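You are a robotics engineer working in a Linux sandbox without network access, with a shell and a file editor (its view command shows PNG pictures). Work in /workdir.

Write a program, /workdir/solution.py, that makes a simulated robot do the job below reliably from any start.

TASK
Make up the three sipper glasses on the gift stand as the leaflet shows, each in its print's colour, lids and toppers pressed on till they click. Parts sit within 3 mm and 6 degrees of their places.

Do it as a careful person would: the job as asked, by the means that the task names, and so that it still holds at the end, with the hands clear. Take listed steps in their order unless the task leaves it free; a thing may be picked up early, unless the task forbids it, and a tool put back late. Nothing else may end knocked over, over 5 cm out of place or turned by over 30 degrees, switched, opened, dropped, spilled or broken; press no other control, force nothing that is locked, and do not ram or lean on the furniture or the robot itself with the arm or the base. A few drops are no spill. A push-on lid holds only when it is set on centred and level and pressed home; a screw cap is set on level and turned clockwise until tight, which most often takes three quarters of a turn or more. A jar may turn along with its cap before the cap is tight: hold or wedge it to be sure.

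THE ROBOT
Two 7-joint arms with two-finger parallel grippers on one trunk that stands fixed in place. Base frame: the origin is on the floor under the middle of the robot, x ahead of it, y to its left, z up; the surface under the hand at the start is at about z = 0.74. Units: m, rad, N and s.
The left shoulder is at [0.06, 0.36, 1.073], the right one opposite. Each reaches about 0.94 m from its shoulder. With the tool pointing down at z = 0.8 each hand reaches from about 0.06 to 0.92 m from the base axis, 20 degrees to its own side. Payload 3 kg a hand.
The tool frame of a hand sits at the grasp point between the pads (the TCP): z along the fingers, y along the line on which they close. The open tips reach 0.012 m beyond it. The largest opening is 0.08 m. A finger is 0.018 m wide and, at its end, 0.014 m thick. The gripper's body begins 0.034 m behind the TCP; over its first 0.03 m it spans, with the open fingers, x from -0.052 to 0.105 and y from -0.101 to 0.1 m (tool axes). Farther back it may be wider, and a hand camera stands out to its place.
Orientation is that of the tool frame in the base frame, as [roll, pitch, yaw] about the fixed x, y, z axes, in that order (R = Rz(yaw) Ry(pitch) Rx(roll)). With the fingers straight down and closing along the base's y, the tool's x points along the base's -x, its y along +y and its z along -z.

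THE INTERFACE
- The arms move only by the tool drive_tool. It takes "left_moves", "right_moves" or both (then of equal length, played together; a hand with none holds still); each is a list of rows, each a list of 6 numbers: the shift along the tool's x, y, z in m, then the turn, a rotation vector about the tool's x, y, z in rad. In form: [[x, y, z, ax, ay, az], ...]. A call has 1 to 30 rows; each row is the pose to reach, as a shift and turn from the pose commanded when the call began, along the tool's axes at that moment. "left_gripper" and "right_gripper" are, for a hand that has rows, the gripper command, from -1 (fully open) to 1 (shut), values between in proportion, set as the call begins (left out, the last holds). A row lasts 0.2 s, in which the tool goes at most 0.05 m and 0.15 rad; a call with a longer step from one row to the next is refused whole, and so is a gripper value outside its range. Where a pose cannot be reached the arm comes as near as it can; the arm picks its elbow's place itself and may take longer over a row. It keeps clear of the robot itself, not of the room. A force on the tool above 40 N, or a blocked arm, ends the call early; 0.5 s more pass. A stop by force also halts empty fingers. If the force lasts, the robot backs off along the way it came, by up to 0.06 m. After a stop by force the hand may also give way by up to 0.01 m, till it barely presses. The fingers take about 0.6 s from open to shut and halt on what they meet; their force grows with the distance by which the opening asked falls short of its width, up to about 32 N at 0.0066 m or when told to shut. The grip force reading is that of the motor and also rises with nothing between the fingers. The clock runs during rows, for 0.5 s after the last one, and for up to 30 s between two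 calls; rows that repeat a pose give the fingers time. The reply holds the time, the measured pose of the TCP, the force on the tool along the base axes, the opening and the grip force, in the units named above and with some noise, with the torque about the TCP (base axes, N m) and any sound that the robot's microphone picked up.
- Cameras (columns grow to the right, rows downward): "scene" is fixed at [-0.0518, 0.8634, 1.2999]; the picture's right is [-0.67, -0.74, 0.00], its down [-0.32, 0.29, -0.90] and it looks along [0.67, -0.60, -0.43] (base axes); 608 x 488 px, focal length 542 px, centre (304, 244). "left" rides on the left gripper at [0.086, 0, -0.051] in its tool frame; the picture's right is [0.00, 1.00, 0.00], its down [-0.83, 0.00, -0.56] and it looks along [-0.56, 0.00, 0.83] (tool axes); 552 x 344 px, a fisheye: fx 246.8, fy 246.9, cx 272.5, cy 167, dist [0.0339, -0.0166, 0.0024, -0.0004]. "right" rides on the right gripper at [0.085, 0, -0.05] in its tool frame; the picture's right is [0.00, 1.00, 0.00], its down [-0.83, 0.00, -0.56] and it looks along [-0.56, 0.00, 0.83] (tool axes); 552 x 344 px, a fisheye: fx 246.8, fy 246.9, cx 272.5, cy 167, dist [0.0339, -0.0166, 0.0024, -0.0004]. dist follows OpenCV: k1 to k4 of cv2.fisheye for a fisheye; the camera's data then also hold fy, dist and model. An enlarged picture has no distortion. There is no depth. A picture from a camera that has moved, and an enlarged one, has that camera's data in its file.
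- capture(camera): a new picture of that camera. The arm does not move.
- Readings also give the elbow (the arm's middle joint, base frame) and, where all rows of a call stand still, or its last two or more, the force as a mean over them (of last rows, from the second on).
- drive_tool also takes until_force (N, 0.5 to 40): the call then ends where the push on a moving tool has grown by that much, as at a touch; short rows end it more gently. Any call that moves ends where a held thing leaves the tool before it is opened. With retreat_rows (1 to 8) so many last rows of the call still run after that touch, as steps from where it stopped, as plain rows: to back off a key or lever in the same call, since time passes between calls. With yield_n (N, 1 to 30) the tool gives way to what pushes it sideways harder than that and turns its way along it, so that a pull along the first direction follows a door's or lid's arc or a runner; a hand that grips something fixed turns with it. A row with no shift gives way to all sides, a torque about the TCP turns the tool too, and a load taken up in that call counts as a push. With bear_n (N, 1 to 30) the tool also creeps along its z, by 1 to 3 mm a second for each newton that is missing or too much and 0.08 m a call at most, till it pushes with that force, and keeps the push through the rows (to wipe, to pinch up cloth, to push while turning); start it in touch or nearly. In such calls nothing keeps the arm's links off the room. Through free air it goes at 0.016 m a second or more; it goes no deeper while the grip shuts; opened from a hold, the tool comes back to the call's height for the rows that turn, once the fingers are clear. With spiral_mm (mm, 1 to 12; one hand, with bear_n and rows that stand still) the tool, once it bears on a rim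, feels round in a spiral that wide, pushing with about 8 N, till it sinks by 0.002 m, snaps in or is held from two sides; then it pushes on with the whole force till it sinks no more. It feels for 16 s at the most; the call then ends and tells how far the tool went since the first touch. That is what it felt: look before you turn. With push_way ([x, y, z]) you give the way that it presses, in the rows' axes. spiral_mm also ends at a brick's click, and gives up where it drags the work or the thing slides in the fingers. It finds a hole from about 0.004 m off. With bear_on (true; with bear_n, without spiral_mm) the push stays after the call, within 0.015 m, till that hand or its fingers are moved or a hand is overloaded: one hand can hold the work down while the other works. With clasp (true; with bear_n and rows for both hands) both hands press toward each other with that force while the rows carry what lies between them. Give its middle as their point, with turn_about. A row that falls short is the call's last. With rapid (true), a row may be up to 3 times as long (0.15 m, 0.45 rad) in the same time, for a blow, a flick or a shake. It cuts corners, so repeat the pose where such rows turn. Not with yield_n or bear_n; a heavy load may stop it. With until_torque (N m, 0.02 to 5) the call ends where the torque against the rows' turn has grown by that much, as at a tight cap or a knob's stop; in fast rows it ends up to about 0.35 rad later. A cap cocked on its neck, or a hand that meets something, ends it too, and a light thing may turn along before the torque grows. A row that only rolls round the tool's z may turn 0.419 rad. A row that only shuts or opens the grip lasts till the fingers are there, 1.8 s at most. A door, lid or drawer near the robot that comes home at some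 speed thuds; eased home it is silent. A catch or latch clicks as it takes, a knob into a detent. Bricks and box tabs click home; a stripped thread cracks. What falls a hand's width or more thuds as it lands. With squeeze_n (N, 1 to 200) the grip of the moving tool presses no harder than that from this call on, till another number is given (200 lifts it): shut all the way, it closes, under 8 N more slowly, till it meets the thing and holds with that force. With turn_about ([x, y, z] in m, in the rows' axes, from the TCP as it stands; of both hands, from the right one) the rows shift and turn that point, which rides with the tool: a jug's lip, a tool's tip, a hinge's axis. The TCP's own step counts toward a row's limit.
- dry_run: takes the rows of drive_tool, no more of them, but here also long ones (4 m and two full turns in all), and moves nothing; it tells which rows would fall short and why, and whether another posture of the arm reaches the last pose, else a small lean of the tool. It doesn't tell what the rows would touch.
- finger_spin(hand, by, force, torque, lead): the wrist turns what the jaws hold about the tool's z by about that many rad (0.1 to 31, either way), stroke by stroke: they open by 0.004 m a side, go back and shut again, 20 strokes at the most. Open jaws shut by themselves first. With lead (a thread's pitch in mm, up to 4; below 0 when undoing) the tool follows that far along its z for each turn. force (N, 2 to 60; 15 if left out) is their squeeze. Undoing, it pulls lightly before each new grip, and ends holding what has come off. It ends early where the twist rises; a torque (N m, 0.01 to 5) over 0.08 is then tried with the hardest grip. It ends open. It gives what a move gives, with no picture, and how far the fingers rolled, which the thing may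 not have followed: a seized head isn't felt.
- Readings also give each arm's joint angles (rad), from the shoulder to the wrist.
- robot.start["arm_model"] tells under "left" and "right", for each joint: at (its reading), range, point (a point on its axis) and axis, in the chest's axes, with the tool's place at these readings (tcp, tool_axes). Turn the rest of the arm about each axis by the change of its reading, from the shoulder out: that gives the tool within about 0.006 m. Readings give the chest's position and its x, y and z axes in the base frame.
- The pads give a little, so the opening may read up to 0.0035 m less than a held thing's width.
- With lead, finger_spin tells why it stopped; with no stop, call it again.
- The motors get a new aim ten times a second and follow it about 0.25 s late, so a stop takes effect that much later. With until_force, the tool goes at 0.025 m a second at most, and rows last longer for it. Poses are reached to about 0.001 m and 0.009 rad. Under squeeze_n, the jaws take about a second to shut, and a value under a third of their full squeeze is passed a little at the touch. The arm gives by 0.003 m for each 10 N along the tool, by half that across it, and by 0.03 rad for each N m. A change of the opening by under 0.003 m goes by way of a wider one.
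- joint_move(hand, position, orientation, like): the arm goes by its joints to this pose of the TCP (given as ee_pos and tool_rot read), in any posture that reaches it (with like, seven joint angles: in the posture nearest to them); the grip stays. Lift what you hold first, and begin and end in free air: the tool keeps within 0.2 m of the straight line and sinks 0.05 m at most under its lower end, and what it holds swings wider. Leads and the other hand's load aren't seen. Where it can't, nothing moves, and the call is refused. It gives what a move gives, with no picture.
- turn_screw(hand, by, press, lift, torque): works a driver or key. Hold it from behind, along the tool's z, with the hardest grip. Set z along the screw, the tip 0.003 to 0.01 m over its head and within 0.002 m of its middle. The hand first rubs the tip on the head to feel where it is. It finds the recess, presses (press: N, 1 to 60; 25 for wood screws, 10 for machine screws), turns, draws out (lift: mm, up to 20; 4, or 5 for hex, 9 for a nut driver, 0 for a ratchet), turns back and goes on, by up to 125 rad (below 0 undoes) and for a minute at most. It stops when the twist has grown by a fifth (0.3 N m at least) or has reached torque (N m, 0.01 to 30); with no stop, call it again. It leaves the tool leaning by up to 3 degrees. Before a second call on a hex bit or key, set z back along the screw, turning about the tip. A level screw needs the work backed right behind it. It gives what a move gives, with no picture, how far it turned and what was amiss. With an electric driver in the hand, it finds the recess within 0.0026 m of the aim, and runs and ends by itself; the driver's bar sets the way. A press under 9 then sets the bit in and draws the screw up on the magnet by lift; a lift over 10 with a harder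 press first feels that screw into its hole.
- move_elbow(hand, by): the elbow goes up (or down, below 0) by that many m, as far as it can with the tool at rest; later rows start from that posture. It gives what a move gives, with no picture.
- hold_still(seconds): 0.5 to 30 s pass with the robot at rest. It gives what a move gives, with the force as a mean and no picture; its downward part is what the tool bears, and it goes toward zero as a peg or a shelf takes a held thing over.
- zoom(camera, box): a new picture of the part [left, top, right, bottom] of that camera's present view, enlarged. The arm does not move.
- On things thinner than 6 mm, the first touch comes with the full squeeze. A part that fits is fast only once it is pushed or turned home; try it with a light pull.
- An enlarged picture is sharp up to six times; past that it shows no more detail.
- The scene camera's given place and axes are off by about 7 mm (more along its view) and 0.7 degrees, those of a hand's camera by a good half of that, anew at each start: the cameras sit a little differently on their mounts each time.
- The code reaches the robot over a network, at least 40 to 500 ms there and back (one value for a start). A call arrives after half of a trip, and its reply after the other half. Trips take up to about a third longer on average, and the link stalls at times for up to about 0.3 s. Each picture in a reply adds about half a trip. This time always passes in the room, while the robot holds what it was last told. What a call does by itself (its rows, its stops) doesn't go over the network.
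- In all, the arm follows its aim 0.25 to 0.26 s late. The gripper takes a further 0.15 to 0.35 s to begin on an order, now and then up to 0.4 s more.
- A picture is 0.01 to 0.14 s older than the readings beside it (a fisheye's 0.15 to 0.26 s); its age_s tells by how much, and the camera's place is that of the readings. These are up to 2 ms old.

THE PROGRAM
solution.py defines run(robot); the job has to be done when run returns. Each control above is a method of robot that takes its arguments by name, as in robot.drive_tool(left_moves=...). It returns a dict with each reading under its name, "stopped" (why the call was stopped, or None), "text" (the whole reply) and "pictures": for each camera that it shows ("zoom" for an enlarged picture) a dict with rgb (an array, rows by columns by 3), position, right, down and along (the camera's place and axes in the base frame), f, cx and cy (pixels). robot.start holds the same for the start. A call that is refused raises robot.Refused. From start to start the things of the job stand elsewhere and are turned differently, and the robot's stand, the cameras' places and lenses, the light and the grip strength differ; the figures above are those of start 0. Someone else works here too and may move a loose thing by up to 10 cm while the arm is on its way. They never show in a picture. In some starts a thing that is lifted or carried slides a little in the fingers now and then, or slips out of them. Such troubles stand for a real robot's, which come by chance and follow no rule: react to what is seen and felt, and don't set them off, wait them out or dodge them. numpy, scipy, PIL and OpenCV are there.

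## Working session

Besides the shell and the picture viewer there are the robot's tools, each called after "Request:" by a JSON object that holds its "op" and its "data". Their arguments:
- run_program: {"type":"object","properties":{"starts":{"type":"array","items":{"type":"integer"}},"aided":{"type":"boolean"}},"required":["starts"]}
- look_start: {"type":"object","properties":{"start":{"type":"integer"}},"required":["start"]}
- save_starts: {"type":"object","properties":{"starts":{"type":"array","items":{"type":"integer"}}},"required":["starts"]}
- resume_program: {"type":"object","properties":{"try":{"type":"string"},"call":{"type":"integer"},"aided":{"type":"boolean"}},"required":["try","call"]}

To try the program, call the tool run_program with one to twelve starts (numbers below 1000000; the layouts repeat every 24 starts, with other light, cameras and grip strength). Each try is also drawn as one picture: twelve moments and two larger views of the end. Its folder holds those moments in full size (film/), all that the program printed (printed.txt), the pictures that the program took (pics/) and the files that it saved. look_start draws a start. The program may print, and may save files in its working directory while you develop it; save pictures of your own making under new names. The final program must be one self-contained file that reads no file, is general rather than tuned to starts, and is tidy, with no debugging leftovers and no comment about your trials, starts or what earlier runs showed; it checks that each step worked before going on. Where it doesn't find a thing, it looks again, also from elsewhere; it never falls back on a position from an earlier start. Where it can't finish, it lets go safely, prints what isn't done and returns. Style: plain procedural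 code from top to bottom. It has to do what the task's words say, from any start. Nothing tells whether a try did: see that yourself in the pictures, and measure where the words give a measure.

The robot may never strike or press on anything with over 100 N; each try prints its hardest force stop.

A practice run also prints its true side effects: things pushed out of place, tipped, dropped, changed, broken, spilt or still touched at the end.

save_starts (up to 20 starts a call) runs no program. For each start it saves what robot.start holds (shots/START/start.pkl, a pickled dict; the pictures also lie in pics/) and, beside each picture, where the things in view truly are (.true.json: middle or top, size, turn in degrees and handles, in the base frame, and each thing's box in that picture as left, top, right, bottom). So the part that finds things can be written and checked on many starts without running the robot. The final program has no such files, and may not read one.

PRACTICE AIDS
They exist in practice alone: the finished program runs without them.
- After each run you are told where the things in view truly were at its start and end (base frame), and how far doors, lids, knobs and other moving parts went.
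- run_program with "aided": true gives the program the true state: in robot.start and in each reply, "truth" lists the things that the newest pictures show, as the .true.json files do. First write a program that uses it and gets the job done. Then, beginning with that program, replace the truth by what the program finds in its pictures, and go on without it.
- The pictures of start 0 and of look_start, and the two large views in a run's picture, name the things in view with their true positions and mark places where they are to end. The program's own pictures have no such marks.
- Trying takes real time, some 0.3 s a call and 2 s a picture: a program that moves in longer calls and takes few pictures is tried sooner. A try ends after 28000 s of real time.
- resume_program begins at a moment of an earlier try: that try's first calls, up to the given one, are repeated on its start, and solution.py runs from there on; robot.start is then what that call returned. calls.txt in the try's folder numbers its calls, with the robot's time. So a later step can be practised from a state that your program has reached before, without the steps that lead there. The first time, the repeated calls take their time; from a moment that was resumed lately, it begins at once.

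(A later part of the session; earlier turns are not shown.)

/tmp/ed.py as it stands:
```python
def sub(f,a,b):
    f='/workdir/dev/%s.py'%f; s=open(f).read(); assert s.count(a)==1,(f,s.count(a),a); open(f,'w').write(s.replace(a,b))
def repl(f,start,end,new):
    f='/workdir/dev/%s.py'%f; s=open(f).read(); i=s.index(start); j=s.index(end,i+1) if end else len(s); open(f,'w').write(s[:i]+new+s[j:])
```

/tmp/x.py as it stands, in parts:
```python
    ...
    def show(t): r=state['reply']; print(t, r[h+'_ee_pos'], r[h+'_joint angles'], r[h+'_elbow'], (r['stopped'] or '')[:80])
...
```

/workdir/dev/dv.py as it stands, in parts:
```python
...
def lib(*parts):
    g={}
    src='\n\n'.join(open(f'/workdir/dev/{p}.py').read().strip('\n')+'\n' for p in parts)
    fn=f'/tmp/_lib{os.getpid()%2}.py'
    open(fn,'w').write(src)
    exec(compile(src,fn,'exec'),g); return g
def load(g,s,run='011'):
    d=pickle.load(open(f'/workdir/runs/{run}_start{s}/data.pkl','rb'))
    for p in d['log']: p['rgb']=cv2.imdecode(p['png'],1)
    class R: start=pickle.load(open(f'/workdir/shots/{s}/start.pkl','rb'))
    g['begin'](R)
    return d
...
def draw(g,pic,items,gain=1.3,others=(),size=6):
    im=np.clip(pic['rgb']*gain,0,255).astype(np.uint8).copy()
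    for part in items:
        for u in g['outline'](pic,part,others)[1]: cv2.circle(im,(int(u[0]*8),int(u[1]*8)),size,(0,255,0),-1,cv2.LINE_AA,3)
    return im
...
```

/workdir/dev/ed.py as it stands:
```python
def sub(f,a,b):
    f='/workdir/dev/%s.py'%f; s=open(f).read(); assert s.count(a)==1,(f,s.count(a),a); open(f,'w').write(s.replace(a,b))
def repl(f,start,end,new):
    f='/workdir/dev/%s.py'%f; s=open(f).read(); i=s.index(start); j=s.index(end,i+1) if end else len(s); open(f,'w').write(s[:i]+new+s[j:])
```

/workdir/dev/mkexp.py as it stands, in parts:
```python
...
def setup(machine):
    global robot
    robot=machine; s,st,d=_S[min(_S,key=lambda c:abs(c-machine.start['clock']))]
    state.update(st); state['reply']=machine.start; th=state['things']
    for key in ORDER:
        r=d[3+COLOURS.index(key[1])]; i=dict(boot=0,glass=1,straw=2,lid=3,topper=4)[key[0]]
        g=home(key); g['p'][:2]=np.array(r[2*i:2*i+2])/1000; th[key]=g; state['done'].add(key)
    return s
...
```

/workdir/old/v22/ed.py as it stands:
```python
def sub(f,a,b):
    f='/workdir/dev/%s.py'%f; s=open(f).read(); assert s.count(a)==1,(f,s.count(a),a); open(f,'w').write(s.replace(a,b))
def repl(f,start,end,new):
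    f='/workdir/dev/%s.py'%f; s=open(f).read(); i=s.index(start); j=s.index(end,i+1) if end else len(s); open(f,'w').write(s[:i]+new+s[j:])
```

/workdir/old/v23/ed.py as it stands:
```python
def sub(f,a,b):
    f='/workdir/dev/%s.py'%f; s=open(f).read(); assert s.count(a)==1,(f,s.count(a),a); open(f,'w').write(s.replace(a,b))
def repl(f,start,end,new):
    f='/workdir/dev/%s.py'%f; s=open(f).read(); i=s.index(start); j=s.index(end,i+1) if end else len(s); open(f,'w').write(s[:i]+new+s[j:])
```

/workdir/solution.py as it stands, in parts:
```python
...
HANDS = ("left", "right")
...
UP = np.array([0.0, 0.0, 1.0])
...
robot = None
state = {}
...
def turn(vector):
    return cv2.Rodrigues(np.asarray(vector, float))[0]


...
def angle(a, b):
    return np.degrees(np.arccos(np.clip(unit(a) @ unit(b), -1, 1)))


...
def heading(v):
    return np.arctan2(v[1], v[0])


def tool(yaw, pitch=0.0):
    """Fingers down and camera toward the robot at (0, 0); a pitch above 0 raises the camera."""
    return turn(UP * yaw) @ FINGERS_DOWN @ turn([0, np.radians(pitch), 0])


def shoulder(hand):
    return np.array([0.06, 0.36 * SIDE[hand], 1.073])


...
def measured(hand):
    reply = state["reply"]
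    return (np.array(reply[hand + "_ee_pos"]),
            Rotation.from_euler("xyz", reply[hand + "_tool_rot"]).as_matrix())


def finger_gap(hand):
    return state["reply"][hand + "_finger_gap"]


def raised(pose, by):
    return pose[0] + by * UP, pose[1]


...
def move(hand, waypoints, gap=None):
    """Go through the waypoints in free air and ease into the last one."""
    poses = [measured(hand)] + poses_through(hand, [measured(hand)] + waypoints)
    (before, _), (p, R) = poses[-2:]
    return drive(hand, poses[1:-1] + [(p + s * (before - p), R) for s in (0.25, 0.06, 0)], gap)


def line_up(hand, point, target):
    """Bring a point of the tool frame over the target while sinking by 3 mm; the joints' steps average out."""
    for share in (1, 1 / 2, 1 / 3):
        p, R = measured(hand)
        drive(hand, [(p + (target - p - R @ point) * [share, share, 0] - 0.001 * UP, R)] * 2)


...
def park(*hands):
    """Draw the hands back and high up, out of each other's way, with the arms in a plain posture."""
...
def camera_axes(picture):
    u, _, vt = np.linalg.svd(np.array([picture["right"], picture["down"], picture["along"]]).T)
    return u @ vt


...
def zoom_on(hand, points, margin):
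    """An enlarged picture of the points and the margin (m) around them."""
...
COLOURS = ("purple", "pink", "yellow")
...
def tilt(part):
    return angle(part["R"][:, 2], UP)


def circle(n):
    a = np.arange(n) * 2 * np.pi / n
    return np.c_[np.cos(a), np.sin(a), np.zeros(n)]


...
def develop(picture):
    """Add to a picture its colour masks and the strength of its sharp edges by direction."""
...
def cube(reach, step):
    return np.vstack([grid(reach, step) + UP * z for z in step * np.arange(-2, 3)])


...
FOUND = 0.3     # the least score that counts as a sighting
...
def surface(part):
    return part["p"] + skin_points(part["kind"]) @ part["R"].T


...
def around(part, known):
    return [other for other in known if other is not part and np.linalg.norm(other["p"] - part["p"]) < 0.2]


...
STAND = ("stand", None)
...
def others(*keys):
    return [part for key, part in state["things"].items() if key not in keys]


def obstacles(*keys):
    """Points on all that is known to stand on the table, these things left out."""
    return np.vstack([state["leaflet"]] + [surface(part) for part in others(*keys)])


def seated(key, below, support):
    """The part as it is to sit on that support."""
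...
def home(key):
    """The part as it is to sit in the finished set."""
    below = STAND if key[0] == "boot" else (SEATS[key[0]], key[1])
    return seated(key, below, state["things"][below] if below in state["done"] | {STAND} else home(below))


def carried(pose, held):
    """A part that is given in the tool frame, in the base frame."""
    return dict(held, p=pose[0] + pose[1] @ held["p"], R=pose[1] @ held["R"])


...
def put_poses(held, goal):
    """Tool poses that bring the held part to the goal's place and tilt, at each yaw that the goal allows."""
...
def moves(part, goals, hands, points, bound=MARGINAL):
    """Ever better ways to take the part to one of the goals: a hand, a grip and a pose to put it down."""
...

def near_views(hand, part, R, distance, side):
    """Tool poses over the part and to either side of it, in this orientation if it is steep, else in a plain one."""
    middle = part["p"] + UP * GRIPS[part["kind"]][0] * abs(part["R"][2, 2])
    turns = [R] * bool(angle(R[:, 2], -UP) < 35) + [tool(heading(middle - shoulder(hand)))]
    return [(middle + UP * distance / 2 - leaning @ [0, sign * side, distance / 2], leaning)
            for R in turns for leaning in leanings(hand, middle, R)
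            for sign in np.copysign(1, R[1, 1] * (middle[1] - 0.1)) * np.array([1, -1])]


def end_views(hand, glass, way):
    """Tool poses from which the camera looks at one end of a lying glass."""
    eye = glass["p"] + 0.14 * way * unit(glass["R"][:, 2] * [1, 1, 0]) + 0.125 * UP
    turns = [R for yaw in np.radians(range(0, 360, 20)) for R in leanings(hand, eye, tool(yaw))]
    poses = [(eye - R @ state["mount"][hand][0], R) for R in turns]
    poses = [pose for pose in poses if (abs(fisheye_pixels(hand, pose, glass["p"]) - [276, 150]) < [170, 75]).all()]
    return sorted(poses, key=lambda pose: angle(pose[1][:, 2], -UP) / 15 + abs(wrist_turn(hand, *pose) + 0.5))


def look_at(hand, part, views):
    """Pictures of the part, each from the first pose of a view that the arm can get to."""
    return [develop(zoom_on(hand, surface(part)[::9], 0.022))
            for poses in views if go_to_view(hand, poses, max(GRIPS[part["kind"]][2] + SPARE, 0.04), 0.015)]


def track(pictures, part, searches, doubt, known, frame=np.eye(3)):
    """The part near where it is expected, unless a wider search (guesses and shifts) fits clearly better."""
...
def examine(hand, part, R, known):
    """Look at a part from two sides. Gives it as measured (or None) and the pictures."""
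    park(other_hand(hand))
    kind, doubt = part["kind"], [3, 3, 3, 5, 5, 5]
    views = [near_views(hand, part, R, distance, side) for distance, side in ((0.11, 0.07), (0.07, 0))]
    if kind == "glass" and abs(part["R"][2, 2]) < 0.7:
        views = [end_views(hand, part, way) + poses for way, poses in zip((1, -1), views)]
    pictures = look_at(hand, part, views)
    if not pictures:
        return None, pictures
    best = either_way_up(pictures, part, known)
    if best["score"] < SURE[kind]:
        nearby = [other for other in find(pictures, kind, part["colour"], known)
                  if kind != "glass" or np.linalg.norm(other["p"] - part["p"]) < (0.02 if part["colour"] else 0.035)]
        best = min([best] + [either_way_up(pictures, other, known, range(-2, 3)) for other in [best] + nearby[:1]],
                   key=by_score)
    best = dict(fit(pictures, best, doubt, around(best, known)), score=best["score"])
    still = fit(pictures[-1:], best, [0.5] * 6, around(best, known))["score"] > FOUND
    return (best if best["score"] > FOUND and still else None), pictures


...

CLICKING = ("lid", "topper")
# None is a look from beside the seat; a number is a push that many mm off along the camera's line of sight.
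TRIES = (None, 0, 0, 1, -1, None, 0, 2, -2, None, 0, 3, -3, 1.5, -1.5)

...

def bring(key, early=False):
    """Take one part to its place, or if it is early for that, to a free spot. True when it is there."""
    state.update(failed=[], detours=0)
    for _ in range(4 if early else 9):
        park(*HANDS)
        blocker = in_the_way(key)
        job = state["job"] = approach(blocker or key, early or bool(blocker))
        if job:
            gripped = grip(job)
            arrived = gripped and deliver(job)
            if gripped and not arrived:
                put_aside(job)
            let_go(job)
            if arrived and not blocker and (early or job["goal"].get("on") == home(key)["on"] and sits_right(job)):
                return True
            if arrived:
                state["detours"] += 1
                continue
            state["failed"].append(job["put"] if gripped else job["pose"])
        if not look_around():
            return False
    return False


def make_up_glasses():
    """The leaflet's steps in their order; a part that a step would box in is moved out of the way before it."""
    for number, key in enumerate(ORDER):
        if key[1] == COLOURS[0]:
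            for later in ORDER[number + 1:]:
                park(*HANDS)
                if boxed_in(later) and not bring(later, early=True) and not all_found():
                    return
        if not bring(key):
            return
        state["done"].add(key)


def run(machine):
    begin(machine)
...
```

```bash
cd /workdir && cat dev/mont.py | head -20; cat > dev/x_ev.py <<'E'
from dv import *
g=lib('p1','p2','p3','p4','p5'); d=pickle.load(open('runs/032_start93/data.pkl','rb')); st=g['state']; st.update(d['state']); th=st['things']; S=g['STAND']
for t in d['truth']: print(t['name'],t['centre'],t['tilt'],end='; ')
print()
P={}
for p in d['log']:
    p['rgb']=cv2.imdecode(p['png'],1); P[p['colour'],p['yaw'],p['name'],p['tag']]=p
print(th[S]['p'],np.degrees(g['heading'](th[S]['R'][:,0])))
ims=[]
for k in [('pink',0,n,t) for t in ('one','all') for n in 'abc']:
    p=g['develop'](P[k]); print(k,p['rgb'].shape,p['f'])
    ims.append(cv2.resize(draw(g,p,[th[S]],1.2,g['others'](S),4),(600,600)))
cv2.imwrite('/tmp/a.png',np.vstack([np.hstack(ims[:3]),np.hstack(ims[3:])])[...,::-1])
E
./py dev/x_ev.py
```

```text
import sys, numpy as np
from PIL import Image
def mont(ims,cols,out,scale=1):
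    ims=[np.array(Image.open(i).convert('RGB')) if isinstance(i,str) else i for i in ims]
    h=max(i.shape[0] for i in ims); w=max(i.shape[1] for i in ims)
    rows=-(-len(ims)//cols)
    M=np.zeros((rows*h,cols*w,3),np.uint8)
    for k,i in enumerate(ims): M[k//cols*h:k//cols*h+i.shape[0],k%cols*w:k%cols*w+i.shape[1]]=i
    im=Image.fromarray(M)
    if scale!=1: im=im.resize((int(im.width*scale),int(im.height*scale)),Image.LANCZOS)
    im.save(out)
if __name__=='__main__':
    mont(sys.argv[4:],int(sys.argv[2]),sys.argv[1],float(sys.argv[3]))
gift stand [0.606, 0.203, 0.749] 0; purple glass boot [0.625, 0.282, 0.763] 0; sipper glass [0.624, 0.282, 0.798] 0; purple straw [0.624, 0.282, 0.826] 0; pink glass boot [0.607, 0.204, 0.763] 0; sipper glass [0.608, 0.204, 0.798] 0; pink straw [0.608, 0.204, 0.826] 2; yellow glass boot [0.588, 0.123, 0.763] 0; sipper glass [0.588, 0.124, 0.798] 0; yellow straw [0.588, 0.125, 0.826] 0; purple sipper lid [0.624, 0.282, 0.843] 0; purple straw topper [0.624, 0.282, 0.891] 0; pink sipper lid [0.608, 0.204, 0.843] 0; pink straw topper [0.609, 0.206, 0.891] 2; yellow sipper lid [0.588, 0.124, 0.843] 0; yellow straw topper [0.588, 0.125, 0.891] 0; 
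[0.6069 0.204  0.7519] -103.52324102939019
('pink', 0, 'a', 'one') (552, 552, 3) 941.8
('pink', 0, 'b', 'one') (552, 552, 3) 944.2
('pink', 0, 'c', 'one') (552, 552, 3) 795.0
('pink', 0, 'a', 'all') (552, 552, 3) 526.7
('pink', 0, 'b', 'all') (552, 552, 3) 530.9
('pink', 0, 'c', 'all') (552, 552, 3) 418.9
```

View /tmp/a.png

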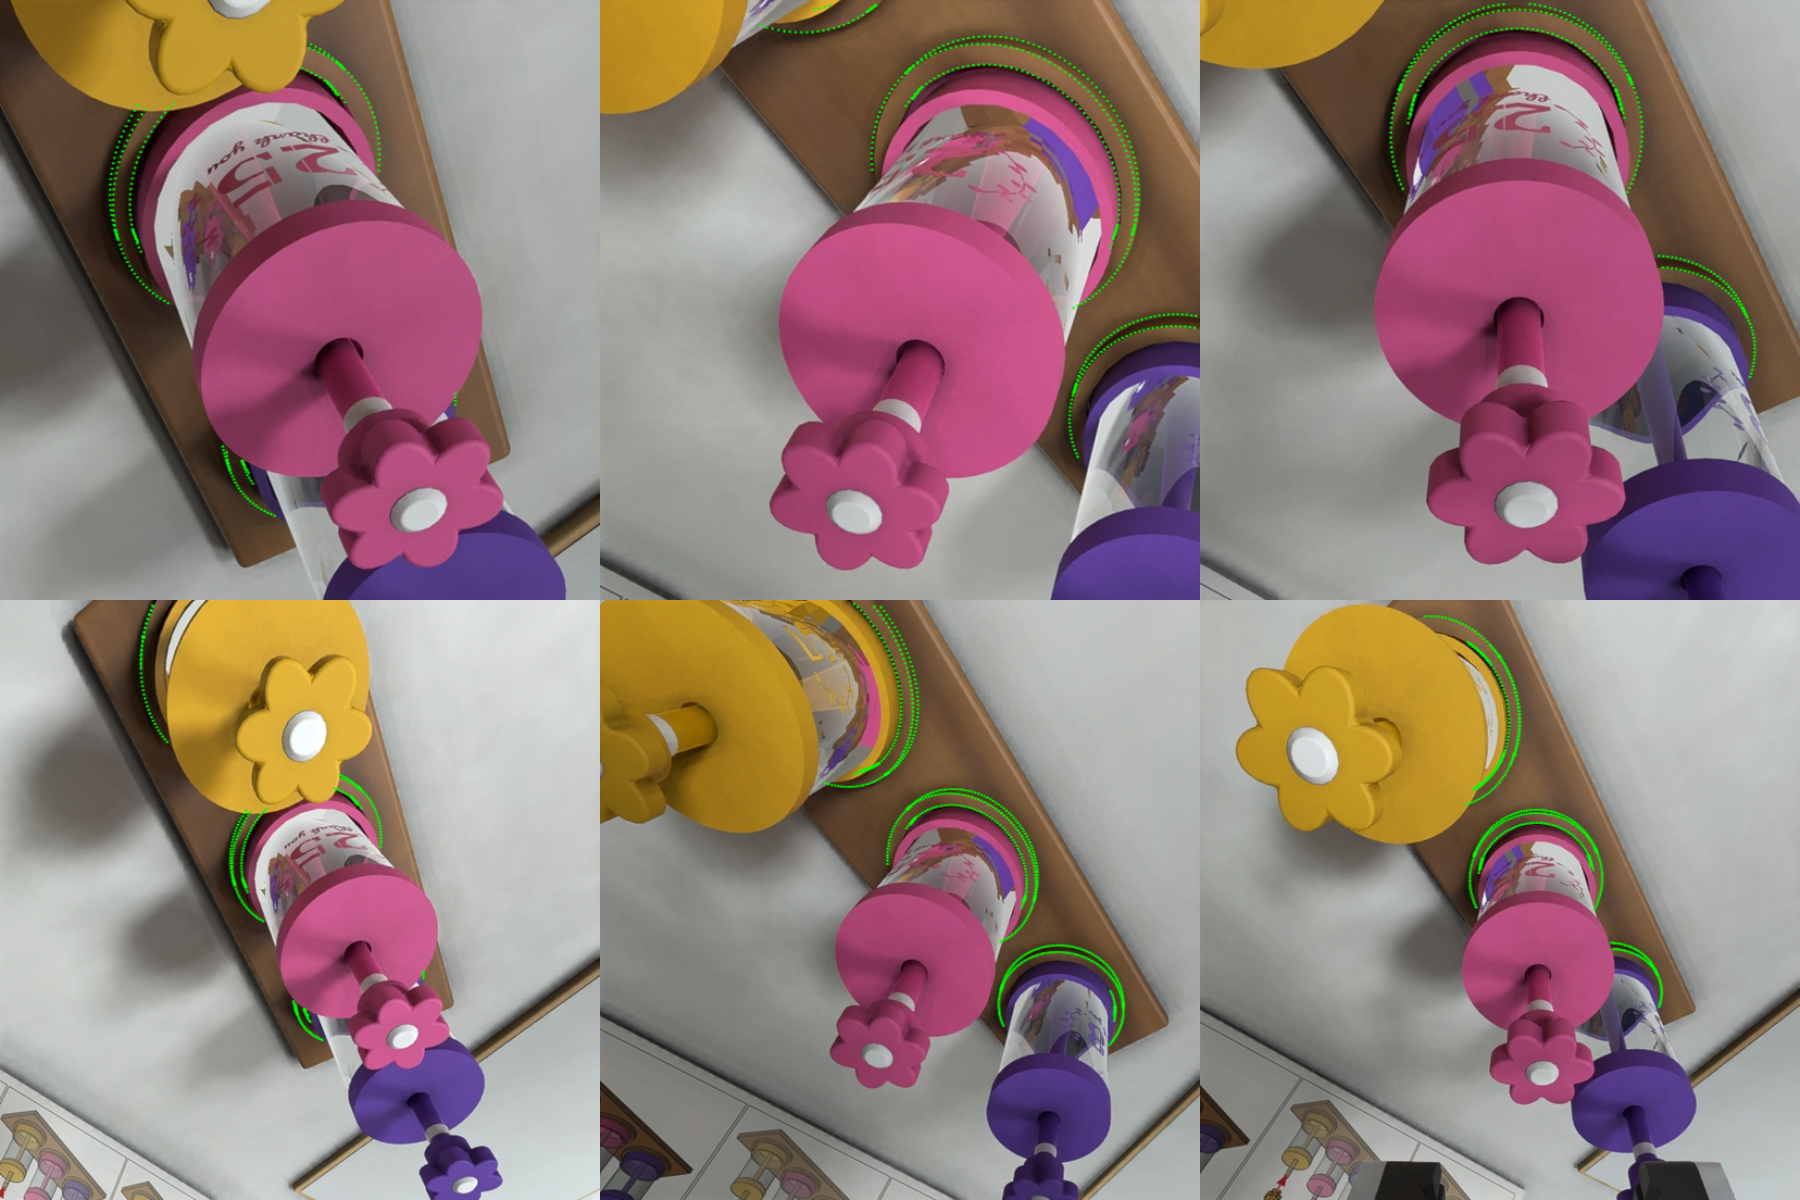

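```bash
cd /workdir && cat > dev/x_ev.py <<'E'
from dv import *
g=lib('p1','p2','p3','p4','p5'); d=pickle.load(open('runs/032_start93/data.pkl','rb')); st=g['state']; st.update(d['state']); th=st['things']; S=g['STAND']
P={}
for p in d['log']:
    p['rgb']=cv2.imdecode(p['png'],1); P[p['colour'],p['yaw'],p['name'],p['tag']]=g['develop'](p)
T={'purple':(-1.8,-0.6),'pink':(3,3),'yellow':(1.8,1.6)}
for c in g['COLOURS']:
  print(c,'truth',T[c])
  for tag in ('one','all'):
    for yaw in (0,60):
      row=''
      for names in ('ab','ac','bc'):
        pics=[P[c,yaw,n,tag] for n in names]; key=('topper',c)
        top=g['track'](pics,th[key],[([th[key]],g['cube'](0.006,0.001))],[3,3,2,3,3,3],g['around'](th[key],g['others'](key)))
        s=g['track'](pics,th[S],[([th[S]],g['cube'](0.006,0.001))],[3,3,2,0.2,0.2,1],g['around'](th[S],g['others'](S)))
        off=top['p']-g['seated'](('boot',c),S,s)['mouth']
        row+=' | %s %5.1f %5.1f z%.1f sc%d/%d t%.1f'%(names,off[0]*1e3,off[1]*1e3,off[2]*1e3,100*top['score'],100*s['score'],g['tilt'](top))
      print(' ',tag,'%2d'%yaw,row)
E
time ./py dev/x_ev.py
```

```text
purple truth (-1.8, -0.6)
  one  0  | ab  -1.8  -1.2 z132.5 sc59/68 t0.6 | ac  -1.9  -1.2 z132.2 sc60/64 t0.7 | bc  -1.9  -1.3 z132.4 sc57/65 t0.6
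  one 60  | ab  -2.2  -1.9 z133.3 sc59/63 t0.3 | ac  -1.9  -1.5 z132.5 sc59/69 t0.7 | bc  -1.9  -1.2 z132.2 sc60/68 t0.9
  all  0  | ab  -2.2  -1.0 z133.4 sc61/48 t0.9 | ac  -1.8  -0.7 z133.4 sc62/52 t1.0 | bc  -2.2  -1.1 z132.7 sc57/52 t0.5
  all 60  | ab  -1.7  -1.0 z132.0 sc63/69 t1.0 | ac  -1.7  -1.3 z132.6 sc60/57 t1.4 | bc  -1.7  -1.1 z132.4 sc60/57 t1.5
pink truth (3, 3)
  one  0  | ab   2.2   2.7 z132.7 sc55/67 t2.0 | ac   1.9   2.2 z132.3 sc60/65 t2.2 | bc   2.5   2.9 z132.7 sc53/64 t1.8
  one 60  | ab   1.8   2.0 z133.6 sc57/70 t2.0 | ac   2.1   2.6 z132.8 sc51/66 t1.3 | bc   2.0   2.5 z132.7 sc48/65 t1.3
  all  0  | ab   2.1   2.8 z132.8 sc56/63 t2.3 | ac   2.1   2.6 z132.8 sc58/70 t2.3 | bc   2.2   2.7 z132.6 sc57/68 t2.3
  all 60  | ab   2.0   2.5 z132.7 sc56/70 t2.1 | ac   2.1   2.9 z132.2 sc55/66 t2.1 | bc   2.0   2.6 z132.6 sc53/67 t1.8
yellow truth (1.8, 1.6)
  one  0  | ab   0.3   1.4 z132.6 sc59/72 t0.4 | ac   0.4   1.5 z132.4 sc59/74 t0.6 | bc   0.3   1.4 z132.5 sc58/75 t0.4
  one 60  | ab   0.5   1.3 z132.3 sc59/67 t0.6 | ac   0.3   1.3 z132.3 sc56/66 t0.7 | bc   0.5   1.4 z132.5 sc56/60 t0.5
  all  0  | ab   0.2   1.4 z132.8 sc57/68 t0.3 | ac   0.3   1.5 z132.7 sc58/72 t0.6 | bc   0.2   1.4 z132.5 sc57/71 t0.3
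  all 60  | ab   0.4   1.5 z131.8 sc60/64 t0.6 | ac   0.3   1.3 z132.2 sc55/67 t0.7 | bc   0.4   1.5 z132.1 sc55/58 t0.7
real	0m25.382s
user	0m25.121s
sys	0m0.386s
```

```bash
cd /workdir && sed -n 160,262p dev/p4.py
```

```text
    free, wide = (KDTree(cloud[:, :2]).query(spots[:, :2])[0] - size for cloud in (points, tall))
    target = home(key)["p"]
    merit = np.minimum(free, 0.05) + np.minimum(wide, 0.13) - 0.05 * np.linalg.norm(spots - target, axis=1)
    able = {hand for hand in HANDS if np.linalg.norm(target - shoulder(hand)) < 0.88} or set(HANDS)
    chosen = []
    for hands in (HANDS, HANDS[:1], HANDS[1:]) * 2:
        handy = [abs(np.linalg.norm((spots - shoulder(hand))[:, :2], axis=1) - 0.56) < 0.16 for hand in hands]
        good = np.all([free > 0.012] + [np.linalg.norm(spots - spot, axis=1) > 0.08 for spot in chosen] + handy, 0)
        if good.any() and able & set(hands):
            chosen.append(spots[good][merit[good].argmax()])
    return chosen


def rests(key, points):
    """Free places where the part can be set down for a better grip, each with what the detour costs."""
    places, lean_now = [], tilt(state["things"][key])
    again = 5 * state["detours"] * (lean_now < 45)
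    for name, holder in state["things"].items():
        if key[0] == "straw" and name[0] == "holder":
            users = [other for other, part in state["things"].items()
                     if other != name and np.linalg.norm((part["p"] - holder["p"])[:2]) < 0.018]
            if users in ([], [key]):
                places.append((5 + again + MARGINAL * len(users), seated(key, name, holder)))
    for rank, spot in enumerate(free_spots(key, points)):
        for lean, settled in RELEASES[key[0]].items():
            no_gain = settled > max(45, lean_now - 45)
            rest = dict(lying(key, spot, lean), settled=settled)
            rest["p"][2] += 0.014 * (key[0] == "straw")  # the fingertips may reach the table before a straw does
            places.append((5 + again + rank / 4 + settled / 15 + abs(lean - settled) / 10 + MARGINAL * no_gain, rest))
    return places


def aiming_cost(part, pitch):
    """What it costs to line a part up with its seat when it is held at this pitch; a long one may hide the seat."""
    hidden = MARGINAL * (part["kind"] in ("glass", "straw") and pitch > 35)
    return hidden if part["kind"] == "glass" and tilt(part) > 45 else hidden + (pitch / 13) ** 2


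def shows_its_tip(held):
    """A straw has to be held near its top for the camera to look down on its tip."""
    return held["kind"] != "straw" or held["p"] @ held["R"][:, 2] < -0.02


def moves(part, goals, hands, points, bound=MARGINAL):
    """Ever better ways to take the part to one of the goals: a hand, a grip and a pose to put it down."""
    gap = GRIPS[part["kind"]][2] + SPARE
    for pitch, hand in itertools.product(PITCHES, hands):
        detours = [detour + aiming_cost(part, pitch) * ("on" in goal) for detour, goal in goals]
        cost, pose = cheapest(hand, [(cost + pose_cost(hand, pose, gap, points), pose)
                                     for cost, pose in grip_poses(hand, part, pitch)], bound - min(detours, default=0))
        for detour, (_, goal) in zip(detours, goals):
            if cost + detour < bound and ("on" not in goal or shows_its_tip(in_hand(pose, part))):
                put_cost, put = best_put(hand, in_hand(pose, part), goal, points, bound - cost - detour)
                if put:
                    bound = cost + detour + put_cost
                    yield dict(key=(part["kind"], part["colour"]), hand=hand, pose=pose, goal=goal, put=put)


def can_move(key, hands):
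    points = obstacles(key)
    goals = [(0, rest) for _, rest in rests(key, points)] + [(0, home(key))]
    return any(moves(state["things"][key], goals, hands, points))


def plan(key, early, hands):
    """The best move that gets the part on; else one to a spot from where there is such a move; else a marginal one."""
    part, points = state["things"][key], obstacles(key)
    places = rests(key, points)
    relays = [(cost, rest) for cost, rest in places if cost < MARGINAL and not (early and "on" in rest)]
    onward = [(0, home(key))] + relays
    jobs = list(moves(part, relays if early else onward, hands, points))
    if not jobs and can_move(key, hands):
        alike = [rest for _, rest in places if "on" not in rest and abs(tilt(rest) - rest["settled"]) < 1
                 and (abs(tilt(rest) - tilt(part)) < 45 or key[0] == "straw")]
        for rest, yaw in itertools.product(alike, np.radians([0, 45, -45, 90, -90, 180] if tilt(part) < 135 else [0])):
            rest = dict(rest, R=turn(UP * yaw) @ rest["R"], yaw_step=360 if tilt(part) < 135 else 15)
            useful = any(moves(lying(key, rest["p"], rest["settled"], yaw), onward, HANDS, points))
            if useful and (jobs := list(moves(part, [(0, rest)], hands, points))):
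                break
    jobs = jobs or list(moves(part, relays if early else onward, hands, points, 2 * MARGINAL))
    return jobs[-1] if jobs else None


def could_move(key, done=(), gone=()):
    """Whether the part could be moved with some of the others in their places and some out of the way."""
    now = state["things"]
    state["things"] = {name: home(name) if name in done else part for name, part in now.items() if name not in gone}
    free = can_move(key, HANDS)
    state["things"] = now
    return free


def boxed_in(key):
    """Whether the part would be out of reach once those before it stand in their places."""
    number = ORDER.index(key)
    return not could_move(key, done=ORDER[:number], gone=ORDER[number + 1:])


def in_the_way(key):
    """The loose part that has to be moved before this one can be, or None."""
    things = state["things"]
    loose = [None] + sorted(set(ORDER) - state["done"] - {key},
                            key=lambda other: np.linalg.norm(things[other]["p"] - things[key]["p"]))
```

```bash
cd /workdir && cat > /tmp/e1.py <<'E'
from ed import *
sub('p5','''def look_at(hand, part, views):
    """Pictures of the part, each from the first pose of a view that the arm can get to."""
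    return [develop(zoom_on(hand, surface(part)[::9], 0.022))
''','''def look_at(hand, part, views, also=()):
    """Pictures of the part and these other points, each from the first pose of a view that the arm can get to."""
    return [develop(zoom_on(hand, np.vstack([surface(part)[::9], *also]), 0.022))
''')
sub('p5','''def near_views(hand, part, R, distance, side):''','''def near_view(hand, part, R, distance, side):''')
sub('p5','''def end_views(hand, glass, way):''','''def near_views(hand, part, R):
    """The poses for a view from one side and for a closer one from above."""
    return [near_view(hand, part, R, 0.11, 0.07), near_view(hand, part, R, 0.07, 0)]


def end_views(hand, glass, way):''')
sub('p5','''    views = [near_views(hand, part, R, distance, side) for distance, side in ((0.11, 0.07), (0.07, 0))]
''','''    views = near_views(hand, part, R)
''')
sub('p5','''def bring(key, early=False):''','''def measure_topper(hand, key, R):
    """Measure a topper that is on. Gives its place over the middle of its pocket, or None if either doesn't show."""
    guess, boot = home(key), ("boot", key[1])
    pictures = look_at(hand, guess, near_views(hand, guess, R), [home(boot)["mouth"] + 0.02 * circle(8)])
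    if len(pictures) < 2:
        return None
    stand, shifts = state["things"][STAND], cube(0.008, 0.001)
    stand = track(pictures, stand, [([stand], shifts)], [3, 3, 2, 0.2, 0.2, 1], around(stand, others(STAND)))
    rolled = [dict(guess, R=turn(UP * roll) @ guess["R"]) for roll in np.radians(range(-20, 31, 10))]
    topper = track(pictures, guess, [(rolled, shifts)], [3, 3, 2, 3, 3, 3], around(guess, others(key)))
    off = (topper["p"] - seated(boot, STAND, stand)["mouth"]) * [1, 1, 0]
    if min(stand["score"], topper["score"]) < FOUND or np.linalg.norm(off) > MOST_PLAY:
        return None
    state["things"][key] = topper
    return dict(guess, p=topper["p"] - off, yaw_step=360)


def centre_topper(hand, key):
    """Where the parts' play has added up, take the topper again and draw it upright. True once it is in its place."""
    ahead = heading(state["things"][key]["p"] - shoulder(hand))
    for yaw, limit in ((0, 0.002), (0.6, 0.002), (-0.6, 0.0025), (0, 0.003)):
        goal = measure_topper(hand, key, tool(ahead + yaw))
        if goal is None:
            continue
        topper = state["things"][key]
        if is_near((topper["p"], topper["R"]), (goal["p"], goal["R"]), limit, 4.5):
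            return True
        for job in list(moves(topper, [(0, goal)], [hand], obstacles(key)))[-1:]:
            if grip(job) and move(hand, [raised(next(put_poses(job["held"], goal)), 0.003)]):
                line_up(hand, job["held"]["p"], goal["p"])
            let_go(job)
    return False


def bring(key, early=False):''')
sub('p5','''        state["done"].add(key)
''','''        state["done"].add(key)
        if key[0] == "topper" and not centre_topper(state["job"]["hand"], key):
            print(f"Not done: the {key[1]} topper is on, but was not seen to stand within 3 mm of its place.")
''')
sub('p5','''CLICKING = ("lid", "topper")
''','''CLICKING = ("lid", "topper")
MOST_PLAY = 0.006  # how far a topper that is on can stand from over its pocket's middle
''')
E
./py /tmp/e1.py && grep -n "near_view" dev/*.py | cut -c1-160
cat > dev/x_centre.py <<'E'
_mt=measure_topper
def measure_topper(hand,key,R):
    goal=_mt(hand,key,R); t=state['things'][key]
    tr={(u['name']):u for u in _last[0]}; u=tr.get(key[1]+' straw topper'); s=tr.get('gift stand'); w=tr.get(key[1]+' straw'); l=tr.get(key[1]+' sipper lid')
    print(key[1],None if goal is None else ((t['p']-goal['p'])*1e3).round(1)[:2],'tilt %.1f'%tilt(t),'sc %.2f'%t['score'],'true',*[(v['centre'][:2],v['tilt'],v['yaw']) for v in (u,w,l,s) if v],state['reply']['clock'])
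    return goal
_last=[[]]; _z=zoom
def zoom(hand,box):
    r=robot.zoom(camera=hand, box=[int(round(x)) for x in box]); _last[0]=r.get('truth',[]); picture=r['pictures']['zoom']
    return dict(picture, hand=hand, pose=measured(hand), gap=finger_gap(hand), axes=camera_axes(picture))
_g=grip
def grip(job):
    r=_g(job); print('  grip',r,finger_gap(job['hand']),(job['held']['p']*1e3).round(1),'lean %.0f'%angle(job['pose'][1][:,2],-UP),state['reply'][job['hand']+'_ft_force']); return r
_l=let_go
def let_go(job):
    c=carried(measured(job['hand']),job['held']); print('  let go',((c['p']-job['goal']['p'])*1e3).round(1),'tilt %.1f'%tilt(c),state['reply'][job['hand']+'_ft_force']); _l(job)
_n=is_near
def is_near(a,b,d,deg): return _n(a,b,d*0.45 if deg==4.5 and d<0.0021 else d,deg)
def run(machine):
    setup(machine)
    for c in COLOURS: print(c,centre_topper('right',('topper',c)))
    park(*HANDS)
E
python3 dev/mkexp.py x_centre && python3 -m py_compile solution.py
```

```text
dev/p5.py:83:def near_view(hand, part, R, distance, side):
dev/p5.py:92:def near_views(hand, part, R):
dev/p5.py:94:    return [near_view(hand, part, R, 0.11, 0.07), near_view(hand, part, R, 0.07, 0)]
dev/p5.py:142:    views = near_views(hand, part, R)
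dev/p5.py:450:    pictures = look_at(hand, guess, near_views(hand, guess, R), [home(boot)["mouth"] + 0.02 * circle(8)])
dev/x_collect.py:10:                    if not go_to_view(hand,near_views(hand,top,R,d,side),0.04,0.015): print('no view',colour,yaw,name); continue
```

Request:
{"op": "resume_program", "data": {"try": "029_start93", "call": 734, "aided": true}}

```text
start 93: the program ran to its end; ended at 1254 s after 132 calls; force stops 0; side effects: none; picture: runs/033_start93/film.png
truly, at the start (base frame, m): gift stand middle [0.606, 0.203, 0.749], turned -104.0 degrees; purple glass boot middle [0.74, 0.256, 0.751], turned -147.0 degrees; sipper glass middle [0.403, 0.41, 0.765], turned 98.0 degrees; purple straw middle [0.686, -0.175, 0.815], turned 0.0 degrees; pink glass boot middle [0.476, 0.544, 0.76], turned 51.0 degrees; sipper glass middle [0.465, 0.252, 0.783], turned 0.0 degrees; pink straw middle [0.506, -0.175, 0.815], turned 0.0 degrees; yellow glass boot middle [0.742, 0.448, 0.76], turned 61.0 degrees; sipper glass middle [0.585, 0.557, 0.792], turned -5.0 degrees; yellow straw middle [0.596, -0.175, 0.815], turned 0.0 degrees; purple sipper lid middle [0.49, -0.296, 0.749], turned -112.0 degrees; purple straw topper middle [0.561, -0.14, 0.758], turned -23.0 degrees; pink sipper lid middle [0.823, -0.215, 0.749], turned 161.0 degrees; pink straw topper middle [0.65, -0.193, 0.758], turned 103.0 degrees; yellow sipper lid middle [0.735, -0.006, 0.757], turned 164.0 degrees; yellow straw topper middle [0.769, -0.291, 0.749], turned -13.0 degrees
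truly, at the end (base frame, m): gift stand middle [0.606, 0.203, 0.749], turned -104.0 degrees; purple glass boot middle [0.625, 0.283, 0.763], turned -101.0 degrees; sipper glass middle [0.625, 0.283, 0.798], turned -116.0 degrees; purple straw middle [0.625, 0.284, 0.826], turned 31.0 degrees; pink glass boot middle [0.607, 0.203, 0.763], turned 7.0 degrees; sipper glass middle [0.607, 0.204, 0.798], turned -28.0 degrees; pink straw middle [0.606, 0.204, 0.826], turned 32.0 degrees; yellow glass boot middle [0.588, 0.123, 0.763], turned 17.0 degrees; sipper glass middle [0.588, 0.124, 0.798], turned -79.0 degrees; yellow straw middle [0.587, 0.124, 0.826], turned 35.0 degrees; purple sipper lid middle [0.625, 0.283, 0.843], turned -51.0 degrees; purple straw topper middle [0.625, 0.283, 0.891], turned -43.0 degrees; pink sipper lid middle [0.607, 0.204, 0.843], turned 149.0 degrees; pink straw topper middle [0.606, 0.204, 0.891], turned -163.0 degrees; yellow sipper lid middle [0.588, 0.124, 0.843], turned 157.0 degrees; yellow straw topper middle [0.588, 0.124, 0.891], turned 77.0 degrees
purple [-1.8 -1. ] tilt 0.8 sc 0.61 true ([0.624, 0.282], 0, -43.0) ([0.624, 0.282], 0, 31.0) ([0.624, 0.282], 0, -51.0) ([0.606, 0.203], 0, -104.0) 1099.8
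  grip True 0.0261 [2.4 0.  6.3] lean 31 [-0.2, 0.1, 0.1]
  let go [ 0.4  0.5 -0.1] tilt 0.3 [-0.1, -0.5, 0.4]
purple [-1.1 -1.3] tilt 1.1 sc 0.59 true ([0.625, 0.282], 0, -43.0) ([0.625, 0.282], 0, 31.0) ([0.625, 0.282], 0, -51.0) ([0.606, 0.203], 0, -104.0) 1127.8
  grip True 0.0257 [3.9 0.  6.7] lean 30 [-0.6, -0.5, -0.4]
  let go [ 0.1 -0.1  0.3] tilt 0.2 [-1.0, -0.2, -0.1]
purple [-1.  0.] tilt 1.4 sc 0.59 true ([0.625, 0.283], 1, -43.0) ([0.625, 0.284], 1, 31.0) ([0.625, 0.283], 0, -51.0) ([0.606, 0.203], 0, -104.0) 1156.4
purple True
pink [2.1 2.7] tilt 1.9 sc 0.58 true ([0.609, 0.206], 2, -163.0) ([0.608, 0.204], 2, 32.0) ([0.608, 0.204], 0, 149.0) ([0.606, 0.203], 0, -104.0) 1163.8
  grip True 0.0257 [1.8 0.  5.7] lean 8 [0.4, -0.2, 0.2]
  let go [-0.3 -0.2  0.4] tilt 0.0 [0.0, -0.2, 1.1]
pink [-0.4  0.5] tilt 0.5 sc 0.57 true ([0.606, 0.204], 0, -163.0) ([0.606, 0.204], 0, 32.0) ([0.607, 0.204], 0, 149.0) ([0.606, 0.203], 0, -104.0) 1189.8
pink True
yellow [0.3 1.5] tilt 0.6 sc 0.54 true ([0.588, 0.125], 0, 77.0) ([0.588, 0.125], 0, 34.0) ([0.588, 0.124], 0, 157.0) ([0.606, 0.203], 0, -104.0) 1197.2
  grip True 0.0255 [0.6 0.  4.9] lean 1 [-0.5, 0.6, -0.5]
  let go [-0.7  0.6  0.1] tilt 0.1 [0.8, 0.2, -1.0]
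yellow [1.1 0.2] tilt 1.0 sc 0.60 true ([0.588, 0.124], 0, 78.0) ([0.589, 0.123], 0, 35.0) ([0.588, 0.124], 0, 157.0) ([0.606, 0.203], 0, -104.0) 1222.5
  grip True 0.0257 [1.  0.  5.1] lean 1 [0.2, -0.5, -0.4]
  let go [0.3 0.  0.3] tilt 0.2 [-0.4, -0.6, -0.7]
yellow [0.7 0.3] tilt 0.4 sc 0.49 true ([0.588, 0.124], 1, 77.0) ([0.587, 0.124], 1, 35.0) ([0.588, 0.124], 0, 157.0) ([0.606, 0.203], 0, -104.0) 1248.3
yellow True
```

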